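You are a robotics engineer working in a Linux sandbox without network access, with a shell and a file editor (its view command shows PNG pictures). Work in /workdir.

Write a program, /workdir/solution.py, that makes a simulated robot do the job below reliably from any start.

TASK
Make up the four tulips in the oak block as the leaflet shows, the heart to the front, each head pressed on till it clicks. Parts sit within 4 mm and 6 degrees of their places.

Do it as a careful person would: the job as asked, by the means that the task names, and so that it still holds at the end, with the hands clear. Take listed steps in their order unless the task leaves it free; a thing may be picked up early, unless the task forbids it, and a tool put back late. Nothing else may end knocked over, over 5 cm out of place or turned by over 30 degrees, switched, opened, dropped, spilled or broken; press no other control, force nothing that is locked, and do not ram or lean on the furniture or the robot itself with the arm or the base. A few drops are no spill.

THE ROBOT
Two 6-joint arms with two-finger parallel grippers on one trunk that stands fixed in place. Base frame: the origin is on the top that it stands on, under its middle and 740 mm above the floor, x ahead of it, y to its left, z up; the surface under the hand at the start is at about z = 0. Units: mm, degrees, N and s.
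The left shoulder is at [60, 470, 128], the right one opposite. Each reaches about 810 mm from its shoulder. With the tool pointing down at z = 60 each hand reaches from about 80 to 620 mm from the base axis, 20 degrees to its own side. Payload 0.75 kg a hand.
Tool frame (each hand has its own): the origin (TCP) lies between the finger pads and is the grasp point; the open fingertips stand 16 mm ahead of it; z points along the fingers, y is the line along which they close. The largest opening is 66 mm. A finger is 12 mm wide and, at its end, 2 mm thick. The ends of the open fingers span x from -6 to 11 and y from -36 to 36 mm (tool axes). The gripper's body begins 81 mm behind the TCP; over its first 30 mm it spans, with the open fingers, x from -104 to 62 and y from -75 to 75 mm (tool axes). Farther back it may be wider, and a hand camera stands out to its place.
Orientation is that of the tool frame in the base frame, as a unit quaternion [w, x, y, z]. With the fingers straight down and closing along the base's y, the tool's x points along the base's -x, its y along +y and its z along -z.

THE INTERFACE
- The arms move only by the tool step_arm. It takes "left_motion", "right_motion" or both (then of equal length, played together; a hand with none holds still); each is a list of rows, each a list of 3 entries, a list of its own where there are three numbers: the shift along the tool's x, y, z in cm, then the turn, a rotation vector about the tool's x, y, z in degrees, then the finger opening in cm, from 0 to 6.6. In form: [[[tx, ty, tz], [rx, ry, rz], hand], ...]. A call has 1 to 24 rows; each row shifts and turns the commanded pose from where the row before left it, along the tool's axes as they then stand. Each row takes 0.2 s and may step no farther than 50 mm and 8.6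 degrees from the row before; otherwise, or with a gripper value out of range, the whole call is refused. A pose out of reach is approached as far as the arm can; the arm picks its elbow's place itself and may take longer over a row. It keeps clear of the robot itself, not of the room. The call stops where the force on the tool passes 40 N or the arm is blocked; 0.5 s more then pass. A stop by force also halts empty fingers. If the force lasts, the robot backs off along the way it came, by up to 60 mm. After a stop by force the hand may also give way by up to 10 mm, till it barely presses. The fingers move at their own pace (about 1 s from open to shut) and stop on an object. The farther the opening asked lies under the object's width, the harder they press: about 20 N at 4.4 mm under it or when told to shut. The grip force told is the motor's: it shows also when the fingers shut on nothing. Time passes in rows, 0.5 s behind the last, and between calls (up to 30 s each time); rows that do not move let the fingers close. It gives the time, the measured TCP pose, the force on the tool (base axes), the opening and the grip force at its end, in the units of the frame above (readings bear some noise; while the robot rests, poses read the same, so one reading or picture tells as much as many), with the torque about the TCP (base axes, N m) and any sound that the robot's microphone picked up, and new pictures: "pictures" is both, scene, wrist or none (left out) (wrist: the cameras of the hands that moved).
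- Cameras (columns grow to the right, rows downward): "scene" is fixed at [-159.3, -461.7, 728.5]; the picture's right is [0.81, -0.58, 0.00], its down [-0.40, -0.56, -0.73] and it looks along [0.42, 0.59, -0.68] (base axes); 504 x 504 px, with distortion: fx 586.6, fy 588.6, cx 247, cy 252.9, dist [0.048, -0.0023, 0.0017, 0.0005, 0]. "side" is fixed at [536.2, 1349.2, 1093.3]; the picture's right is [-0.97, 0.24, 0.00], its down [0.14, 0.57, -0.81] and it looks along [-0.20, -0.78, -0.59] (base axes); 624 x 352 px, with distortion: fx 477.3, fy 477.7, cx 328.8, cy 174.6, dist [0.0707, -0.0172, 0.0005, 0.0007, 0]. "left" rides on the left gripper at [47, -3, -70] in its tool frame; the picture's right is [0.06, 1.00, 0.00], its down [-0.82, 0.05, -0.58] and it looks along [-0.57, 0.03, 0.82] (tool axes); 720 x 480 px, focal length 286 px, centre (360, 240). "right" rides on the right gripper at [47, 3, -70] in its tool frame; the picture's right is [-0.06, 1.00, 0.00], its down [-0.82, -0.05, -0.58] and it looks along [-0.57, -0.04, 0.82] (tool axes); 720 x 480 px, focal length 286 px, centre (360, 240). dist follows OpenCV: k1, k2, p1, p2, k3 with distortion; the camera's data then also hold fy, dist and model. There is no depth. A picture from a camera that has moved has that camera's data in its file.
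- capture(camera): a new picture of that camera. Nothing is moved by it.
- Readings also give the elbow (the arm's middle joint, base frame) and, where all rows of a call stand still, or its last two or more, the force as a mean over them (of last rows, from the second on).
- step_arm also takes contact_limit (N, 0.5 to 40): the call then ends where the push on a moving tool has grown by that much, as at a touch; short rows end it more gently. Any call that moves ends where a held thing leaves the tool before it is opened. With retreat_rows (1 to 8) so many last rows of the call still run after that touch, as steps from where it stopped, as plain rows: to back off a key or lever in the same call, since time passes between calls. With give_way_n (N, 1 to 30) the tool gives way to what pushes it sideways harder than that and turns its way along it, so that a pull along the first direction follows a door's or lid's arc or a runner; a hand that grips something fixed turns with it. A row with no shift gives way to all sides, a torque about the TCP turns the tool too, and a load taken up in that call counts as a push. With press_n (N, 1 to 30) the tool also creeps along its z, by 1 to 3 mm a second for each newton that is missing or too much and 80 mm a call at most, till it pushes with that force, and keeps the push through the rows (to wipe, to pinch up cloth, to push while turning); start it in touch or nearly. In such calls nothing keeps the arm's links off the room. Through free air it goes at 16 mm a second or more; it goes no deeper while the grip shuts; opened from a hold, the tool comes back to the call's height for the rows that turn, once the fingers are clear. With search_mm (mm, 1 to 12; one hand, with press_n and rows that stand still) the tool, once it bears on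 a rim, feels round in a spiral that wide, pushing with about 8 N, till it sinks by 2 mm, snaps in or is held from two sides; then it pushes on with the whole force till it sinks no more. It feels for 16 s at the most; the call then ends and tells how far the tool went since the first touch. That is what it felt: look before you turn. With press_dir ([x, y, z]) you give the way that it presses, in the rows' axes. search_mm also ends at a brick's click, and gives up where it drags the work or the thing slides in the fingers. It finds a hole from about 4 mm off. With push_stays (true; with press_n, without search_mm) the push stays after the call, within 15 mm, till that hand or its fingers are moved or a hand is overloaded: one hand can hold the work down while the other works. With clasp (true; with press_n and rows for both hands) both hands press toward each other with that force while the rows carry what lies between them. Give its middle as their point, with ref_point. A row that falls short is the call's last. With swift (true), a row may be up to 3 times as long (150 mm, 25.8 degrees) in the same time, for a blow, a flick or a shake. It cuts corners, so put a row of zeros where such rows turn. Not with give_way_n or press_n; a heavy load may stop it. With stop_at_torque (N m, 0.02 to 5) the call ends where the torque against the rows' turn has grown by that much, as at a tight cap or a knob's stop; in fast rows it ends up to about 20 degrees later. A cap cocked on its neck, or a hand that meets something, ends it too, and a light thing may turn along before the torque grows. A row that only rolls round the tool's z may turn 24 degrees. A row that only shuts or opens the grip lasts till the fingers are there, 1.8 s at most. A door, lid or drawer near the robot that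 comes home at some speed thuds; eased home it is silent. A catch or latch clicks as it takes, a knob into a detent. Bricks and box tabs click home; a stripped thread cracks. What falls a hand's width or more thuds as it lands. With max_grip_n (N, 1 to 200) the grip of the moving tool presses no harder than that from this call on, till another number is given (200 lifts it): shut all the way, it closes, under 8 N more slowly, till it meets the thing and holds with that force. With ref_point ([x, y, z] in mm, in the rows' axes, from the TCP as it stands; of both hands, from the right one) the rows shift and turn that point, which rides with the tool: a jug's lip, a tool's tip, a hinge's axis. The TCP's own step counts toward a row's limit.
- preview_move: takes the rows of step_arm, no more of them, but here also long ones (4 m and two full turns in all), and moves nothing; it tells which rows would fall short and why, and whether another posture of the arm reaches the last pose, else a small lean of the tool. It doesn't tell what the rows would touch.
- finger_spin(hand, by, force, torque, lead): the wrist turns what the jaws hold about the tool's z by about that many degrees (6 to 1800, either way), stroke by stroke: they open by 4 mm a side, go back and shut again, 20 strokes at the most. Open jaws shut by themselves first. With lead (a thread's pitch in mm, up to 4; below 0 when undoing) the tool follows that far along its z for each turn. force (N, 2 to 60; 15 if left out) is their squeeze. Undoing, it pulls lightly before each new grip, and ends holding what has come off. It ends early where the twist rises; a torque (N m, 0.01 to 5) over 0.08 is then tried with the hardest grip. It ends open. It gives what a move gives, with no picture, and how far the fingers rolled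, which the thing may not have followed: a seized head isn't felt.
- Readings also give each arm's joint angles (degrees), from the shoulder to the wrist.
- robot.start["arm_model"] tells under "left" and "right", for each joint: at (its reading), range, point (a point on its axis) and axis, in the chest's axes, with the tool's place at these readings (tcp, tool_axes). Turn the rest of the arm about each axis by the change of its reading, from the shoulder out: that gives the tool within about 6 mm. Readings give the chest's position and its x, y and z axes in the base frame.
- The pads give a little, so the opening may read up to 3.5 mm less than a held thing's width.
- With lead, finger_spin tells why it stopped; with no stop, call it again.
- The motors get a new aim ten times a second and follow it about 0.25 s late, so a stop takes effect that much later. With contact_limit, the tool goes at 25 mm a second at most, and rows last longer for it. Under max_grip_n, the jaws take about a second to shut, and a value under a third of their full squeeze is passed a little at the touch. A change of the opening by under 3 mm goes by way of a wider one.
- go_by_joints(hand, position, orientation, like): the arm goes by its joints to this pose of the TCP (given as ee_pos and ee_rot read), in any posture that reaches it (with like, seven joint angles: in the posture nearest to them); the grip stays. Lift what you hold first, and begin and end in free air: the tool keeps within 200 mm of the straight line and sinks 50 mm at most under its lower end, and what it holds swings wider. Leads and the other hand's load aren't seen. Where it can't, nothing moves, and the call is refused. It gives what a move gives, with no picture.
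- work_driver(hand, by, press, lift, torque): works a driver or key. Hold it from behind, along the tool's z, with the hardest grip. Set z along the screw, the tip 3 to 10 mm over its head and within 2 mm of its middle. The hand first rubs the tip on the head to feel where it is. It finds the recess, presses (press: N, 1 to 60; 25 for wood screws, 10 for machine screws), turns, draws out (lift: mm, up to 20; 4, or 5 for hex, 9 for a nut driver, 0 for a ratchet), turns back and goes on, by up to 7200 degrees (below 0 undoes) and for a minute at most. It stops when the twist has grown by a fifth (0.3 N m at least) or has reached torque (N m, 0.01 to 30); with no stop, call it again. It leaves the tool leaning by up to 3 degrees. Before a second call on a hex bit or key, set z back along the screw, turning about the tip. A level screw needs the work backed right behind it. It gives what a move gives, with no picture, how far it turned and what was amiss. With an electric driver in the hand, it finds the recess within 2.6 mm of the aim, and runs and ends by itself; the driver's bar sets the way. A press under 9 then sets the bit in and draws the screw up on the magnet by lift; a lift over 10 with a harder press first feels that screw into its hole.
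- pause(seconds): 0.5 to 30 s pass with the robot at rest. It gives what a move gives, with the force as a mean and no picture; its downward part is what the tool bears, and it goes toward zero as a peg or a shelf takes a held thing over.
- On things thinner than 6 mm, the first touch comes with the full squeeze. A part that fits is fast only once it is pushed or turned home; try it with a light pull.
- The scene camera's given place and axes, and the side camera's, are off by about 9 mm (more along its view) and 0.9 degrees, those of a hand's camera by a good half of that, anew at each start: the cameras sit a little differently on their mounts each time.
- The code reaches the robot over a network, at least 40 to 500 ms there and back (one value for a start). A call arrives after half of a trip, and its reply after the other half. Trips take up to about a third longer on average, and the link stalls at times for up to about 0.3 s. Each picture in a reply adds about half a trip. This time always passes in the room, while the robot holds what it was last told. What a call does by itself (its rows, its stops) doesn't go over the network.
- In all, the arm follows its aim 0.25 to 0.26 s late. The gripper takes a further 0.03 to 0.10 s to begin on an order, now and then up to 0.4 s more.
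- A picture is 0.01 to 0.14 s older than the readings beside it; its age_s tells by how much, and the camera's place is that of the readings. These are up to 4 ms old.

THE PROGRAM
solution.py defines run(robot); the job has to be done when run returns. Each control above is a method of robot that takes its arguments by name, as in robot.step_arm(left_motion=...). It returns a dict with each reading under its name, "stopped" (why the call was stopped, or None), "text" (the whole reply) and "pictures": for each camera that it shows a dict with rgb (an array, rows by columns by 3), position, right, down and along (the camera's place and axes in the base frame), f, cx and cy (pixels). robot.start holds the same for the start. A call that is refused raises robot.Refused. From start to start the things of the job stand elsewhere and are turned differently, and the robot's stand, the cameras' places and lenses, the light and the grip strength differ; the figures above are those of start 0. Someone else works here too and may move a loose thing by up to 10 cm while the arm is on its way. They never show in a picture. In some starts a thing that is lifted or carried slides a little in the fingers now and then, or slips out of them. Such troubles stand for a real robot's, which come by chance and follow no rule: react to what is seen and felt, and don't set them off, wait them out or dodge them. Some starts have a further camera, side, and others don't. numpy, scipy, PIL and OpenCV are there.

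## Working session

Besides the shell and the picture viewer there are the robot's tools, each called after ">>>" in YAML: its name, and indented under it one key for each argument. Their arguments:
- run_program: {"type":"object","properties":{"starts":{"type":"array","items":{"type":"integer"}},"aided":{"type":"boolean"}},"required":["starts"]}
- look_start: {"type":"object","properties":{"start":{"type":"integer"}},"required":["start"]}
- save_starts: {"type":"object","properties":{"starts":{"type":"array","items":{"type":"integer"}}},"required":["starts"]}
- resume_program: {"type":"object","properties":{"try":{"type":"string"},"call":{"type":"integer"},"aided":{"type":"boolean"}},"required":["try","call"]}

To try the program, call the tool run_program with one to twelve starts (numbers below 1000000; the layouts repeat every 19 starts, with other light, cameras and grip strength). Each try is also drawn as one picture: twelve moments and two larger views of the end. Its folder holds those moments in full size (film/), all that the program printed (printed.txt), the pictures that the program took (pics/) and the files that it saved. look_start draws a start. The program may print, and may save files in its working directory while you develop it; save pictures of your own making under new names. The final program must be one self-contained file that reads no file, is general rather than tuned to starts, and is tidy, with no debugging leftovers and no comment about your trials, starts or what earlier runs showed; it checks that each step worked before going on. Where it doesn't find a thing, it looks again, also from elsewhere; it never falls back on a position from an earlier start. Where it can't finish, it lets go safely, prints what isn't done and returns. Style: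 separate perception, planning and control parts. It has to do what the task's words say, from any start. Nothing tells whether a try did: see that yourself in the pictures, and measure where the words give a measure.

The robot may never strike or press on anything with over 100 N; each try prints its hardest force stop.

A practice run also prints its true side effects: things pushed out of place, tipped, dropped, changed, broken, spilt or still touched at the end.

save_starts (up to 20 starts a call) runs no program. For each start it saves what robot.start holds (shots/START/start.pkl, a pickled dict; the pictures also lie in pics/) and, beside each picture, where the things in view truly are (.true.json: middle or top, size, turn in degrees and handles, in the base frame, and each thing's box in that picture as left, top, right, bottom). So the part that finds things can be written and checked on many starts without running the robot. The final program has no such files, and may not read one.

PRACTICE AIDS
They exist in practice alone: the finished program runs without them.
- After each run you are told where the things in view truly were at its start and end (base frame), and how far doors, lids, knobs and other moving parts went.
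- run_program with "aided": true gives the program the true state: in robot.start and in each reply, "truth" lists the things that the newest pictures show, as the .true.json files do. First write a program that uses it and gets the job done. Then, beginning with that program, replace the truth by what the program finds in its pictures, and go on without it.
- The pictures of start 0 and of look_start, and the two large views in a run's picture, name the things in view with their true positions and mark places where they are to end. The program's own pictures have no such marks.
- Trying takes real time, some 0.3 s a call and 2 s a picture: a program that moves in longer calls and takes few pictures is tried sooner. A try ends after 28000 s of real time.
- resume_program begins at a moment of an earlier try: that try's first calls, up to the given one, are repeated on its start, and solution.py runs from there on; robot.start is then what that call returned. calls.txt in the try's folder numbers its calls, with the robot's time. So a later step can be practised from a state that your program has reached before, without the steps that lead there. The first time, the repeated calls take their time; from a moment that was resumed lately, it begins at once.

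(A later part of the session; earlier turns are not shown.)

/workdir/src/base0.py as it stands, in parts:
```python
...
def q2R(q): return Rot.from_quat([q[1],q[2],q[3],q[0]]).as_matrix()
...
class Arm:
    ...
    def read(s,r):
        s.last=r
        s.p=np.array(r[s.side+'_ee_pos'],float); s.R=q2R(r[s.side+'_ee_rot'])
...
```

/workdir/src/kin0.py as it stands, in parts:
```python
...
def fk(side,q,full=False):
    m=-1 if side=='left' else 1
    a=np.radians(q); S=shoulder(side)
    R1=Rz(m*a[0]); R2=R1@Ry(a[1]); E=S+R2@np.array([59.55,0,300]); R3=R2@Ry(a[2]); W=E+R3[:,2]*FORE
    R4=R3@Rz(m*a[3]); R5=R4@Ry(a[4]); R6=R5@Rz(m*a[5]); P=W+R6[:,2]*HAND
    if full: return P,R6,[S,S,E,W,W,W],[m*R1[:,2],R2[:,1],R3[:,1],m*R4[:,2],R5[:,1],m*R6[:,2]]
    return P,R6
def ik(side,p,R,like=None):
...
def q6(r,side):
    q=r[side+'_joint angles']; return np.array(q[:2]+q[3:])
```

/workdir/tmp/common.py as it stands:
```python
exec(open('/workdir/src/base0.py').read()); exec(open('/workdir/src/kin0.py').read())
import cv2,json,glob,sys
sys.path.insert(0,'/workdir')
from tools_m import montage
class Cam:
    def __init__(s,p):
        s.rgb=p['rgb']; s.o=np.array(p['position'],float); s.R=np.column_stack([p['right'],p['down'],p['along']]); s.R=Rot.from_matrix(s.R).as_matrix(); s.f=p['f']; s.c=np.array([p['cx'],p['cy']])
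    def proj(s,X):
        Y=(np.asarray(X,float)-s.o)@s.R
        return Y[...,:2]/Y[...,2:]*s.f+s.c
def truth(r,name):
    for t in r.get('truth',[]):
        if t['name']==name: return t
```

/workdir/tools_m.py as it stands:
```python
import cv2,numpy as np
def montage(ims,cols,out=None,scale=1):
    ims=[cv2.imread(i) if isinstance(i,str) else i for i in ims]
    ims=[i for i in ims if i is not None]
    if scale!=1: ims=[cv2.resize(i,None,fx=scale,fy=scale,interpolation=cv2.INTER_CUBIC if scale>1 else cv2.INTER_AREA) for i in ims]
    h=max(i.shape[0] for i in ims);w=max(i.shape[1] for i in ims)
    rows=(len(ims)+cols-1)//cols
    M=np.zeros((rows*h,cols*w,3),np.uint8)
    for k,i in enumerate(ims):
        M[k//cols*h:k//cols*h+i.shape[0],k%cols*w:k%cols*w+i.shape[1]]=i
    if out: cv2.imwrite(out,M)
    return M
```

View /workdir/tmp/a.png

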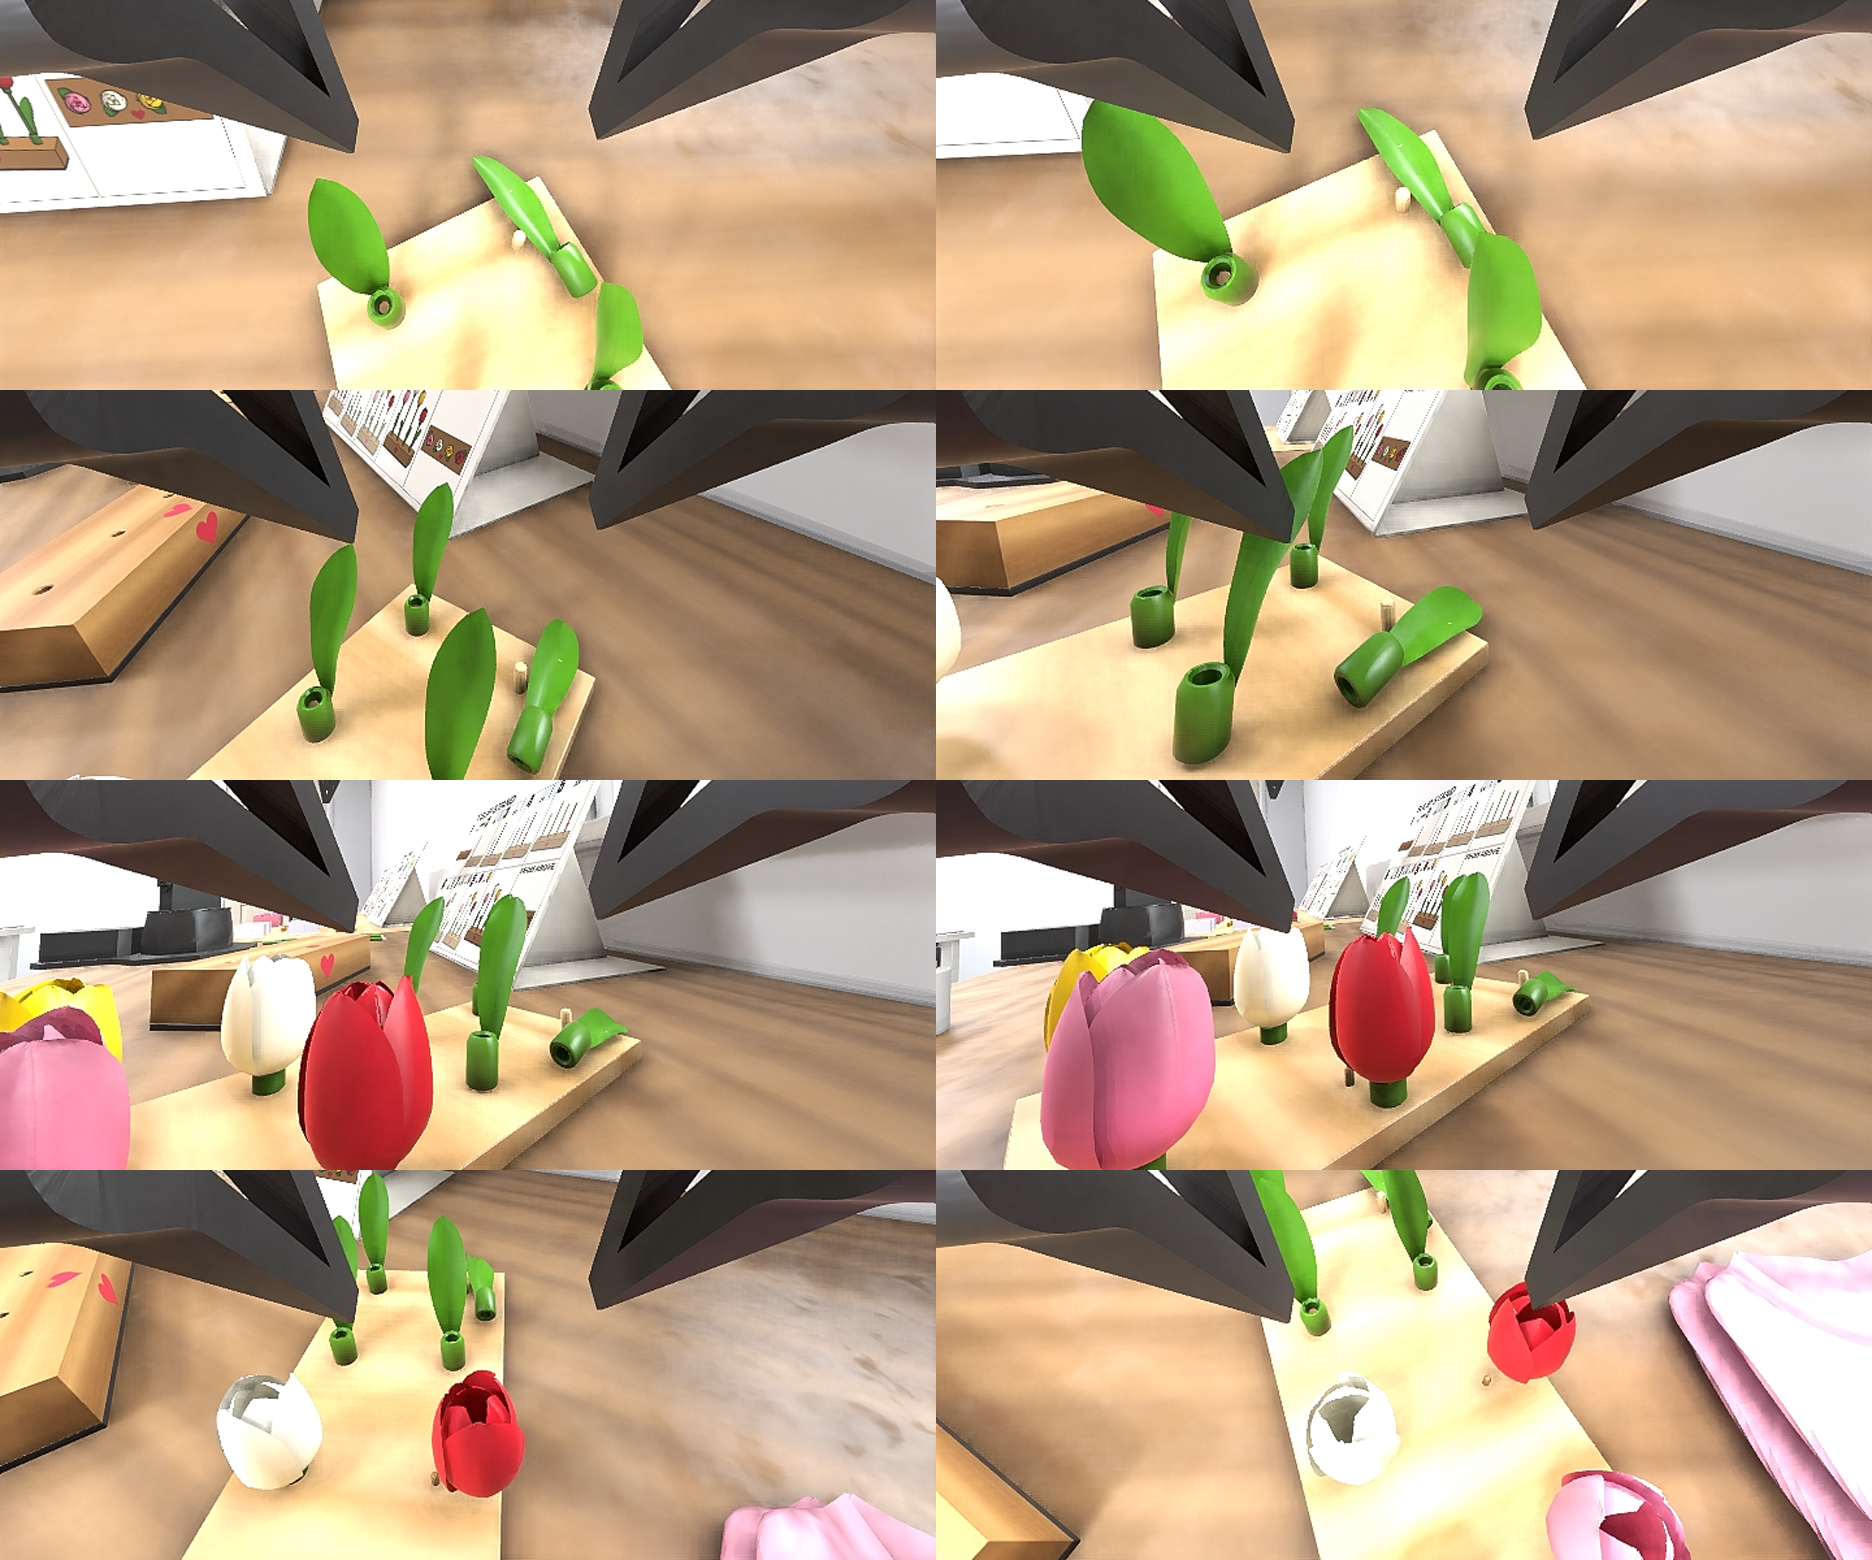

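View /workdir/tmp/b.png

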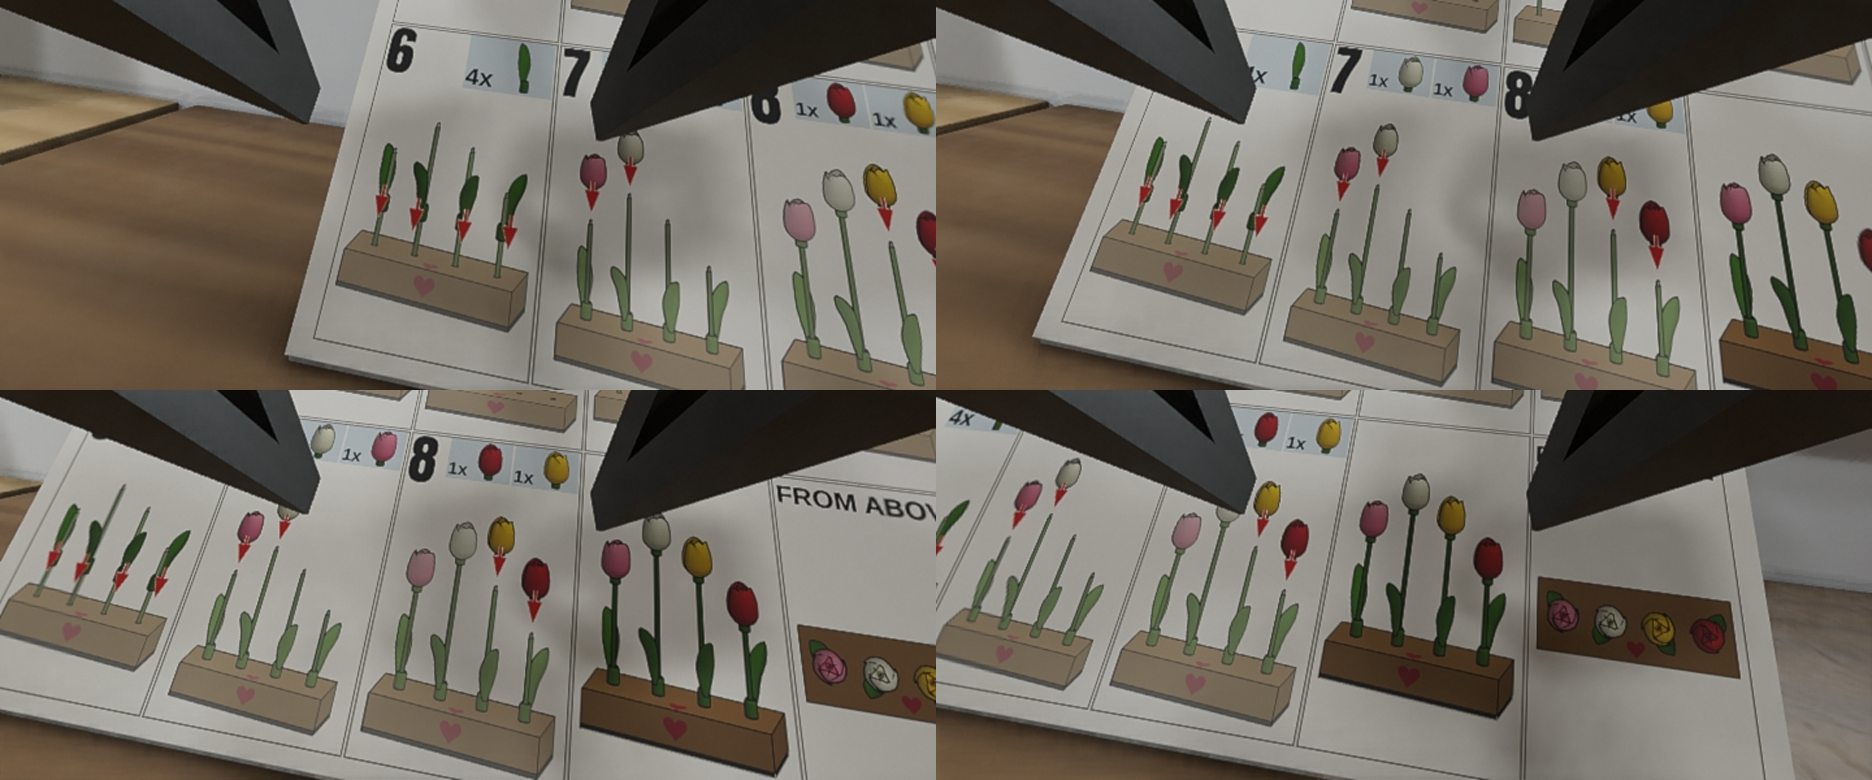

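```bash
cd /workdir; cat > tmp/a4.py <<'E'
exec(open('tmp/common.py').read())
def jac(side,q):
    P,R,pts,ax=fk(side,q,True)
    return np.array([np.r_[np.cross(a,(P-p)/1000),a] for p,a in zip(pts,ax)]).T
for st in (2,6,12,13):
  L=pickle.load(open(f'runs/006_start{st}/log.pkl','rb'))
  for side in('left','right'):
    X=[];Y=[]
    for r in L[1:]:
        if r['side']!=side: continue
        q=q6(r,side); qc=ik(side,r['cp'],r['cR'],q)
        if qc is None or np.abs(qc-q).max()>3: continue
        tau=jac(side,q).T@np.r_[r[side+'_force'],r[side+'_wrist_torque']]
        X.append(qc-q);Y.append(tau)
    X=np.array(X);Y=np.array(Y)
    out=[]
    for j in range(6):
        A=np.c_[X[:,j],np.ones(len(X))]; c=np.linalg.lstsq(A,Y[:,j],rcond=None)[0]
        out.append('%.2f %+.2f (%.2f)'%(c[0],c[1],np.std(Y[:,j]-A@c)))
    print(st,side,len(X),' | '.join(out))
E
python3 tmp/a4.py; cat src/e3.py; python3 - <<'E'
import pickle
L=pickle.load(open('/workdir/runs/005_start0/log.pkl','rb'))
print(L[3]['text']); print([k for k in L[3]])
E
```

```text
2 left 16 0.29 -0.12 (0.84) | 0.17 +0.63 (0.95) | -3.92 -1.05 (1.40) | 0.23 +0.01 (0.33) | 2.38 -0.02 (1.46) | 0.00 -0.01 (0.03)
2 right 16 0.72 -0.20 (0.90) | 0.42 +1.21 (0.81) | -2.97 +0.02 (1.68) | 0.44 +0.03 (0.32) | 2.73 +0.51 (1.56) | -0.02 -0.00 (0.03)
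6 left 23 -0.22 -0.18 (0.59) | 0.32 +0.49 (0.90) | -3.60 -1.32 (1.81) | 0.21 +0.07 (0.29) | 1.64 -0.18 (1.83) | -0.00 -0.01 (0.03)
6 right 16 1.18 -0.23 (0.59) | 0.29 +0.91 (0.63) | -2.59 +0.08 (1.62) | 0.35 -0.08 (0.26) | 1.70 +0.48 (1.71) | -0.01 -0.01 (0.03)
12 left 22 0.22 -0.22 (0.63) | 0.69 +0.66 (1.17) | -3.30 -0.12 (2.33) | 0.38 +0.11 (0.30) | 2.04 +0.61 (2.29) | -0.00 +0.00 (0.04)
12 right 19 0.81 -0.16 (0.72) | 0.45 +1.07 (1.21) | -2.10 +0.79 (2.79) | 0.38 -0.07 (0.34) | 1.43 +0.58 (2.24) | -0.02 -0.00 (0.04)
13 left 4 3.86 +0.60 (0.24) | 0.48 +0.41 (0.38) | -2.97 -1.43 (0.73) | 0.24 +0.09 (0.25) | 3.38 -1.16 (1.46) | 0.01 +0.00 (0.04)
13 right 24 -0.23 -0.16 (0.62) | 0.21 +0.81 (1.11) | -4.28 -0.43 (1.40) | 0.57 -0.23 (0.33) | 2.85 +0.31 (1.73) | -0.00 +0.01 (0.02)
def blk(r):
    for t in r.get('truth',[]):
        if t['name']=='oak block': return t
def run(robot):
    L=Arm(robot,'left'); Rr=Arm(robot,'right')
    L.go([300,330,270],DOWN)
    c=np.array([258,71.]); a=62
    u=lambda a:np.array([math.cos(math.radians(a)),math.sin(math.radians(a))])
    cor=c+45*u(a)
    def pt(a,off): return cor-140*u(a)-off*u(a+90)
    Rr.go([*pt(a,58),150],ori(a,0),grip=0,still=3)
    Rr.go([*pt(a,58),32],ori(a,0),step=25)
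    r=Rr.go([*pt(a,40),32],ori(a,0),step=5)
    for k in range(1,7):
        r=Rr.go([*pt(a-10*k,40),32],ori(a-10*k,0),step=8,pictures='scene')
        print(blk(r))
    Rr.go([*pt(a-60,55),32],ori(a-60,0))
    Rr.go([*pt(a-60,55),200],ori(a-60,0),grip=66,pictures='both')
    # small steps
    p0=np.array([300,-50,200.]); R0=ori(45,55)
    Rr.go(p0,R0)
    for ax in range(3):
        for d in [1,2,3,4,5,6,7,8,7,6,5,4,3,2,1,0,-1,-2,-3,-4,-2,0]:
            p=p0.copy(); p[ax]+=d
            Rr.go(p,R0,tag=f'{ax} {d}')
    savelog()
time_s: 8.3
left_ee_pos: [301.3, 330.1, 267.1]
left_ee_rot: [-0.004, -0.001, 1.0, -0.002]
left_force: [5.8, -4.4, 2.7]
left_wrist_torque: [0.08, 0.01, 0.04]
left_gripper_width: 65.8
left_finger_force: 0.1
left_joint angles: [29.8, -14.6, 0.0, 98.2, 0.5, 96.8, 29.9]
left_elbow: [44.9, 479.3, 432.4]
right_ee_pos: [263.6, -35.0, 37.7]
right_ee_rot: [0.011, -0.511, 0.859, -0.003]
right_force: [7.7, -1.0, 7.7]
right_wrist_torque: [0.17, 0.21, 0.1]
right_gripper_width: 0.0
right_finger_force: 14.3
right_joint angles: [65.3, 30.2, 0.0, 83.3, -1.1, 65.7, 4.3]
right_elbow: [148.3, -285.5, 358.7]
right joints allow a turn about the tool's z of: [170.0, -180.0]
chest position: [-0.2, 0.1, 127.6]
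chest axes: [[1.0, 0.0, 0.0001], [0.0, 1.0, 0.0], [-0.0001, 0.0, 1.0]]
['stopped', 'text', 'time_s', 'left_ee_pos', 'left_ee_rot', 'left_force', 'left_wrist_torque', 'left_gripper_width', 'left_finger_force', 'left_joint angles', 'left_elbow', 'right_ee_pos', 'right_ee_rot', 'right_force', 'right_wrist_torque', 'right_gripper_width', 'right_finger_force', 'right_joint angles', 'right_elbow', "right joints allow a turn about the tool's z of", 'chest position', 'chest axes', 'truth', 'pictures', 'tag', 'side', 'cp', 'cR']
```

```bash
cd /workdir; cat > tmp/a4.py <<'E'
exec(open('tmp/common.py').read())
def jac(side,q,back=0):
    P,R,pts,ax=fk(side,q,True); P=P-R[:,2]*back
    return np.array([np.r_[np.cross(a,(P-p)/1000),a] for p,a in zip(pts,ax)]).T
for back in (0,100,200):
 for st in (6,12):
  L=pickle.load(open(f'runs/006_start{st}/log.pkl','rb'))
  for side in('left','right'):
    X=[];Y=[]
    for r in L[1:]:
        if r['side']!=side: continue
        q=q6(r,side); qc=ik(side,r['cp'],r['cR'],q)
        if qc is None or np.abs(qc-q).max()>3: continue
        tau=jac(side,q,back).T@np.r_[r[side+'_force'],r[side+'_wrist_torque']]
        X.append(qc-q);Y.append(tau)
    X=np.array(X);Y=np.array(Y)
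    out=[]
    for j in range(6):
        A=np.c_[X[:,j],np.ones(len(X))]; c=np.linalg.lstsq(A,Y[:,j],rcond=None)[0]
        out.append('%.2f %+.2f (%.2f)'%(c[0],c[1],np.std(Y[:,j]-A@c)))
    print(back,st,side,len(X),' | '.join(out))
L=pickle.load(open('runs/005_start0/log.pkl','rb'))
for r in L[-66:]:
    q=q6(r,'right'); qc=ik('right',r['cp'],r['cR'],q); qm=ik('right',r['right_ee_pos'],q2R(r['right_ee_rot']),q)
    print(r['tag'].ljust(5),(q-q6(L[-67],'right')),qc-q,np.array(r['right_ee_pos'])-[300,-50,200],r['right_force'])
E
python3 tmp/a4.py
```

```text
0 6 left 23 -0.22 -0.18 (0.59) | 0.32 +0.49 (0.90) | -3.60 -1.32 (1.81) | 0.21 +0.07 (0.29) | 1.64 -0.18 (1.83) | -0.00 -0.01 (0.03)
0 6 right 16 1.18 -0.23 (0.59) | 0.29 +0.91 (0.63) | -2.59 +0.08 (1.62) | 0.35 -0.08 (0.26) | 1.70 +0.48 (1.71) | -0.01 -0.01 (0.03)
0 12 left 22 0.22 -0.22 (0.63) | 0.69 +0.66 (1.17) | -3.30 -0.12 (2.33) | 0.38 +0.11 (0.30) | 2.04 +0.61 (2.29) | -0.00 +0.00 (0.04)
0 12 right 19 0.81 -0.16 (0.72) | 0.45 +1.07 (1.21) | -2.10 +0.79 (2.79) | 0.38 -0.07 (0.34) | 1.43 +0.58 (2.24) | -0.02 -0.00 (0.04)
100 6 left 23 -0.22 -0.11 (0.34) | -0.71 +0.48 (0.51) | -2.49 -0.89 (1.10) | 0.10 +0.03 (0.14) | 0.74 -0.12 (0.86) | -0.00 -0.01 (0.03)
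100 6 right 16 0.38 -0.15 (0.33) | -0.57 +0.43 (0.45) | -1.80 +0.03 (1.08) | 0.16 -0.04 (0.12) | 0.74 +0.22 (0.87) | -0.01 -0.01 (0.03)
100 12 left 22 0.04 -0.12 (0.34) | -0.42 +0.56 (0.61) | -2.31 -0.16 (1.41) | 0.17 +0.05 (0.15) | 0.94 +0.27 (1.11) | -0.00 +0.00 (0.04)
100 12 right 19 0.24 -0.15 (0.41) | -0.41 +0.25 (0.53) | -1.54 +0.53 (1.80) | 0.18 -0.03 (0.15) | 0.60 +0.23 (1.08) | -0.02 -0.00 (0.04)
200 6 left 23 -0.21 -0.03 (0.24) | -1.74 +0.48 (0.55) | -1.38 -0.47 (0.58) | -0.01 -0.01 (0.05) | -0.16 -0.06 (0.19) | -0.00 -0.01 (0.03)
200 6 right 16 -0.41 -0.06 (0.20) | -1.42 -0.05 (0.60) | -1.01 -0.03 (0.66) | -0.03 +0.00 (0.06) | -0.22 -0.04 (0.10) | -0.01 -0.01 (0.03)
200 12 left 22 -0.13 -0.02 (0.24) | -1.53 +0.45 (0.63) | -1.32 -0.19 (0.69) | -0.04 -0.02 (0.06) | -0.17 -0.08 (0.13) | -0.00 +0.00 (0.04)
200 12 right 19 -0.33 -0.14 (0.23) | -1.27 -0.58 (0.69) | -0.97 +0.26 (1.02) | -0.03 +0.01 (0.05) | -0.23 -0.11 (0.15) | -0.02 -0.00 (0.04)
0 1   [-0.2 -0.2  0.2 -0.8 -0.5  0.2] [-0.17 -1.29  0.39  0.44 -0.54 -0.08] [ 1.6  2.1 -8.6] [3.1, 9.7, -0.2]
0 2   [-0.3 -0.2  0.3 -0.7 -0.6  0.1] [-0.23 -1.22  0.21  0.51 -0.55 -0.23] [ 2.8  1.4 -8.5] [0.6, 6.4, -2.8]
0 3   [-0.6 -0.2  0.3 -0.5 -0.8 -0.3] [-0.09 -1.15  0.13  0.49 -0.46 -0.09] [ 3.9  1.  -8.5] [0.0, 5.9, -1.4]
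0 4   [-0.6 -0.2  0.3 -0.5 -0.8 -0.3] [-0.25 -1.08  0.05  0.66 -0.57 -0.34] [ 4.   0.9 -8.3] [1.8, 5.6, -1.5]
0 5   [-0.9 -0.3  0.3 -0.4 -1.  -0.5] [-0.11 -0.91 -0.03  0.74 -0.48 -0.4 ] [ 5.7  0.3 -7.7] [0.7, 3.9, -2.3]
0 6   [-1.  -0.3  0.3 -0.1 -1.  -0.9] [-0.17 -0.84 -0.12  0.62 -0.58 -0.27] [ 6.4 -0.3 -7.9] [-0.2, 1.2, -2.9]
0 7   [-1.  -0.3  0.2  0.  -1.1 -0.9] [-0.33 -0.77 -0.1   0.7  -0.59 -0.53] [ 6.4 -0.3 -7.6] [0.4, 2.0, -2.0]
0 8   [-1.2 -0.3  0.2  0.3 -1.1 -1.4] [-0.28 -0.7  -0.18  0.58 -0.7  -0.29] [ 7.5 -0.6 -7.4] [-1.5, -0.3, -3.1]
0 7   [-1.2 -0.3  0.2  0.3 -1.2 -1.3] [-0.13 -0.77 -0.1   0.4  -0.49 -0.13] [ 7.5 -0.3 -6.9] [-0.2, 2.4, -1.0]
0 6   [-1.2 -0.3  0.1  0.2 -1.2 -1.2] [ 0.03 -0.84  0.08  0.32 -0.38  0.03] [ 7.5 -0.2 -6.5] [0.4, 0.5, -2.0]
0 5   [-1.1 -0.4  0.1  0.1 -1.2 -1. ] [ 0.09 -0.81  0.17  0.24 -0.28  0.1 ] [ 6.7  0.  -6.1] [2.0, 2.0, -1.4]
0 4   [-0.9 -0.4  0.1  0.  -1.1 -0.8] [ 0.05 -0.88  0.25  0.16 -0.27  0.16] [ 5.4  0.8 -6. ] [3.6, 4.1, -2.0]
0 3   [-0.8 -0.4  0.1 -0.1 -1.  -0.7] [ 0.11 -0.95  0.33  0.09 -0.26  0.31] [ 5.   0.9 -5.9] [3.4, 4.8, -1.6]
0 2   [-0.5 -0.4  0.1 -0.3 -0.8 -0.3] [-0.03 -1.02  0.41  0.11 -0.35  0.17] [ 3.2  1.5 -5.6] [5.0, 6.8, 0.0]
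0 1   [-0.3 -0.5  0.2 -0.8 -0.8  0.2] [-0.07 -0.99  0.39  0.44 -0.24 -0.08] [ 2.6  2.  -5.1] [4.9, 8.5, -0.2]
0 0   [-0.2 -0.5  0.2 -0.8 -0.7  0.3] [-0.01 -1.05  0.47  0.27 -0.23  0.07] [ 1.5  2.2 -5.5] [4.3, 6.9, -1.1]
0 -1  [ 0.  -0.5  0.2 -1.  -0.6  0.6] [-0.04 -1.12  0.55  0.3  -0.22  0.02] [ 0.8  2.3 -5.3] [4.4, 7.1, -0.8]
0 -2  [ 0.  -0.5  0.3 -1.  -0.6  0.6] [ 0.12 -1.19  0.53  0.14 -0.1   0.27] [ 0.7  2.2 -5.3] [5.0, 7.7, -0.9]
0 -3  [ 0.2 -0.6  0.4 -1.2 -0.5  1. ] [ 0.08 -1.15  0.51  0.17 -0.09  0.12] [-0.5  2.1 -6.2] [6.0, 8.6, -0.4]
0 -4  [ 0.3 -0.6  0.6 -1.6 -0.4  1.5] [ 0.14 -1.22  0.39  0.41 -0.08 -0.14] [-1.5  2.1 -6.8] [5.3, 9.2, -0.6]
0 -2  [ 0.3 -0.6  0.6 -1.6 -0.4  1.4] [-0.18 -1.09  0.23  0.74 -0.3  -0.53] [-1.5  2.  -6.9] [2.0, 6.6, -1.6]
0 0   [ 0.  -0.6  0.6 -1.2 -0.4  0.8] [-0.21 -0.95  0.07  0.67 -0.53 -0.43] [ 0.5  0.5 -7.4] [-0.5, 2.3, -2.6]
1 1   [ 0.  -0.6  0.6 -1.2 -0.5  0.7] [-0.14 -0.79 -0.12  0.67 -0.36 -0.3 ] [ 0.6  0.5 -7.2] [1.5, 2.3, -2.9]
1 2   [ 0.  -0.7  0.6 -1.1 -0.5  0.7] [-0.07 -0.53 -0.32  0.57 -0.3  -0.27] [ 0.6  0.8 -6.8] [-1.2, -2.3, -3.5]
1 3   [ 0.  -0.7  0.3 -1.  -0.5  0.5] [-0.01 -0.36 -0.21  0.47 -0.23 -0.04] [ 0.6  1.6 -4.8] [-1.5, -3.7, -4.0]
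1 4   [ 0.  -0.7  0.3 -1.  -0.5  0.5] [ 0.06 -0.2  -0.41  0.47 -0.16 -0.01] [ 0.7  1.8 -4.5] [0.3, -2.7, -2.1]
1 5   [ 0.  -0.7  0.  -1.  -0.4  0.6] [ 0.12 -0.03 -0.31  0.47 -0.19 -0.09] [ 0.8  3.  -2.1] [-0.9, -6.4, -3.0]
1 6   [ 0.1 -0.7 -0.3 -0.9 -0.3  0.6] [ 0.08  0.13 -0.21  0.37 -0.23 -0.07] [ 0.6  4.  -0.7] [-1.9, -6.8, -3.8]
1 7   [ 0.2 -0.7 -0.3 -1.1 -0.3  0.8] [ 0.05  0.3  -0.4   0.58 -0.16 -0.24] [ 0.4  4.4 -0.3] [-1.0, -8.4, -1.9]
1 8   [ 0.2 -0.7 -0.4 -1.1 -0.3  0.8] [ 0.11  0.46 -0.5   0.58 -0.09 -0.22] [0.1 5.  0.4] [-2.0, -7.7, -2.0]
1 7   [ 0.2 -0.6 -0.5 -1.  -0.2  0.7] [ 0.05  0.2  -0.2   0.48 -0.26 -0.14] [0.1 5.1 0.5] [-1.9, -5.5, -1.9]
1 6   [ 0.2 -0.6 -0.5 -0.8 -0.2  0.5] [-0.02  0.03 -0.01  0.27 -0.33  0.03] [0.  5.3 0.6] [-2.6, -5.4, -0.8]
1 5   [ 0.2 -0.6 -0.5 -0.9 -0.2  0.5] [-0.08 -0.13  0.19  0.37 -0.39  0.01] [0.2 5.3 0.7] [-0.1, 0.9, 1.9]
1 4   [ 0.2 -0.6 -0.5 -0.9 -0.2  0.5] [-0.14 -0.3   0.39  0.37 -0.46 -0.01] [0.3 5.2 0.7] [0.5, 4.3, 2.3]
1 3   [ 0.1 -0.6 -0.3 -0.9 -0.3  0.5] [-0.11 -0.46  0.39  0.37 -0.43 -0.04] [ 1.1  4.2 -0.6] [0.6, 5.9, 2.5]
1 2   [ 0.1 -0.6 -0.3 -0.9 -0.3  0.5] [-0.17 -0.63  0.58  0.37 -0.5  -0.07] [ 1.1  4.  -0.9] [1.9, 6.3, 0.8]
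1 1   [ 0.1 -0.6 -0.1 -0.9 -0.3  0.5] [-0.24 -0.79  0.58  0.37 -0.56 -0.1 ] [ 0.8  3.2 -2.5] [2.3, 7.1, 1.3]
1 0   [ 0.  -0.7  0.1 -0.9 -0.4  0.5] [-0.21 -0.85  0.57  0.37 -0.53 -0.13] [ 0.8  2.4 -3.4] [2.2, 8.4, 0.5]
1 -1  [-0.1 -0.7  0.4 -0.9 -0.4  0.5] [-0.17 -1.02  0.47  0.38 -0.6  -0.16] [ 0.7  1.4 -5.1] [2.3, 9.4, 0.6]
1 -2  [-0.1 -0.7  0.5 -0.9 -0.4  0.5] [-0.24 -1.18  0.56  0.38 -0.66 -0.19] [ 0.5  0.6 -5.9] [2.5, 10.0, 0.0]
1 -3  [-0.1 -0.7  0.9 -1.  -0.6  0.5] [-0.3  -1.35  0.35  0.49 -0.53 -0.23] [ 0.1 -1.  -8.8] [3.6, 11.3, -0.2]
1 -4  [-0.2 -0.8  1.  -1.  -0.6  0.5] [-0.27 -1.41  0.45  0.5  -0.6  -0.26] [ 0.1 -1.2 -8.9] [2.7, 10.5, -0.5]
1 -2  [-0.2 -0.8  1.  -1.  -0.6  0.5] [-0.14 -1.08  0.06  0.48 -0.46 -0.19] [ 0.1 -1.3 -8.8] [2.4, 4.7, -2.1]
1 0   [-0.2 -0.8  1.  -1.  -0.6  0.5] [-0.01 -0.75 -0.33  0.47 -0.33 -0.13] [ 0.1 -1.3 -8.4] [-0.6, -2.9, -4.0]
2 1   [-0.2 -0.8  0.9 -0.8 -0.6  0.3] [-0.01 -0.83 -0.35  0.62 -0.21 -0.31] [ 0.1 -1.  -8. ] [-0.3, -2.0, -4.8]
2 2   [-0.2 -0.8  0.7 -0.4 -0.6 -0.2] [-0.01 -0.9  -0.27  0.57 -0.09 -0.19] [ 0.2 -0.4 -6.6] [0.0, -1.5, -5.5]
2 3   [-0.2 -0.9  0.7 -0.4 -0.5 -0.2] [-0.01 -0.87 -0.39  0.92 -0.07 -0.57] [ 0.4 -0.5 -6.1] [0.3, -0.8, -4.5]
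2 4   [-0.1 -0.9  0.5  0.  -0.2 -0.5] [-0.11 -0.94 -0.31  0.86 -0.26 -0.64] [ 0.1 -0.5 -5.8] [0.3, -1.5, -5.8]
2 5   [-0.1 -0.9  0.5  0.1 -0.2 -0.6] [-0.11 -1.01 -0.43  1.1  -0.13 -0.91] [ 0.1 -0.5 -5.5] [0.1, -0.9, -5.2]
2 6   [-0.1 -0.9  0.4  0.7 -0.1 -1.3] [-0.11 -1.08 -0.46  0.83 -0.11 -0.58] [-0.3 -0.1 -4.9] [0.5, -1.1, -4.9]
2 7   [-0.1 -0.9  0.   1.2  0.1 -1.8] [-0.11 -1.15 -0.18  0.66 -0.19 -0.44] [ 0.1  0.5 -3.1] [0.7, -1.1, -5.9]
2 8   [-0.1 -1.   0.   1.3  0.2 -2. ] [-0.11 -1.12 -0.3   0.89 -0.17 -0.6 ] [ 0.1  0.5 -2.8] [0.8, 1.0, -4.0]
2 7   [-0.1 -1.   0.   1.3  0.2 -2. ] [-0.11 -1.05 -0.18  0.56 -0.29 -0.24] [ 0.3  0.3 -2.6] [1.4, 2.5, -4.6]
2 6   [-0.1 -1.  -0.1  1.2  0.2 -1.8] [-0.11 -0.98  0.04  0.33 -0.41 -0.08] [ 0.4  0.4 -2.1] [1.7, 4.2, -1.7]
2 5   [-0.1 -1.  -0.1  0.7  0.2 -1.3] [-0.11 -0.91  0.17  0.5  -0.53 -0.21] [ 0.8  0.4 -1.4] [1.8, 5.0, 0.9]
2 4   [-0.1 -1.  -0.1  0.4  0.  -0.9] [-0.11 -0.84  0.29  0.46 -0.46 -0.24] [ 0.9  1.  -0.9] [2.0, 6.2, 0.9]
2 3   [-0.1 -1.1  0.   0.3  0.  -0.9] [-0.11 -0.67  0.31  0.22 -0.57  0.13] [ 0.9  1.  -0.9] [2.0, 6.2, 0.5]
2 2   [-0.1 -1.1  0.1 -0.2 -0.1 -0.3] [-0.11 -0.6   0.33  0.37 -0.59 -0.09] [ 1.1  0.9 -0.9] [3.0, 8.1, 1.6]
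2 1   [-0.1 -1.1  0.1 -0.5 -0.3 -0.1] [-0.11 -0.53  0.45  0.32 -0.51  0.09] [ 1.   1.2 -0.6] [1.3, 4.6, 2.2]
2 0   [-0.1 -1.1  0.2 -0.7 -0.3  0.2] [-0.11 -0.45  0.47  0.17 -0.63  0.17] [ 1.1  1.3 -0.5] [1.1, 5.0, 1.9]
2 -1  [-0.1 -1.1  0.2 -1.3 -0.5  0.9] [-0.11 -0.38  0.59  0.41 -0.55 -0.14] [1.2 1.5 0.1] [1.6, 5.3, 2.0]
2 -2  [-0.1 -1.1  0.3 -1.3 -0.6  0.9] [-0.11 -0.31  0.61  0.05 -0.56  0.25] [ 1.2  1.4 -0.1] [0.1, 4.9, 3.3]
2 -3  [-0.1 -1.1  0.3 -1.6 -0.6  1.2] [-0.11 -0.23  0.73 -0.01 -0.67  0.35] [1.3 1.5 0. ] [0.0, 3.9, 3.3]
2 -4  [-0.1 -1.1  0.6 -2.  -0.7  1.6] [-0.11 -0.16  0.55  0.02 -0.69  0.35] [ 1.3  0.7 -1.5] [0.3, 4.6, 2.4]
2 -2  [-0.1 -1.1  0.6 -1.6 -0.7  1.3] [-0.11 -0.31  0.31  0.35 -0.46 -0.15] [ 0.8  0.7 -1.9] [0.4, 1.6, -0.6]
2 0   [-0.1 -1.1  0.6 -1.2 -0.7  0.8] [-0.11 -0.45  0.07  0.67 -0.23 -0.43] [ 0.4  0.6 -2.4] [0.7, 0.4, -0.9]
```

```bash
cd /workdir; cat runs/004_start0/pics/016_right.json; echo; python3 -c "
from tools_m import *
import cv2,pickle
L=pickle.load(open('runs/004_start0/log.pkl','rb'))
p=L[3]['pictures']['right']; print({k:v for k,v in p.items() if k!='rgb'})
f=lambda p:cv2.imread(p)[120:400,150:570].copy()
ims=[f('runs/004_start0/pics/%03d_right.png'%i) for i in (16,36,34,32)]
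montage(ims,2,'tmp/a.png',2)
"
```

```text
{"position": [251.4, -150.4, 290.3], "right": [0.0611, 0.9981, 0.0024], "down": [0.8138, -0.0511, 0.579], "along": [0.578, -0.0334, -0.8153], "f": 285.5, "cx": 360.0, "cy": 240.0, "age_s": 0.103}
{'position': array([ 375.5, -178.6,  158.5]), 'right': array([ 0.0576,  0.9982, -0.0182]), 'down': array([ 0.8299, -0.0377,  0.5567]), 'along': array([ 0.5549, -0.0472, -0.8306]), 'f': 285.5, 'cx': 360.0, 'cy': 240.0, 'age_s': 0.103}
```

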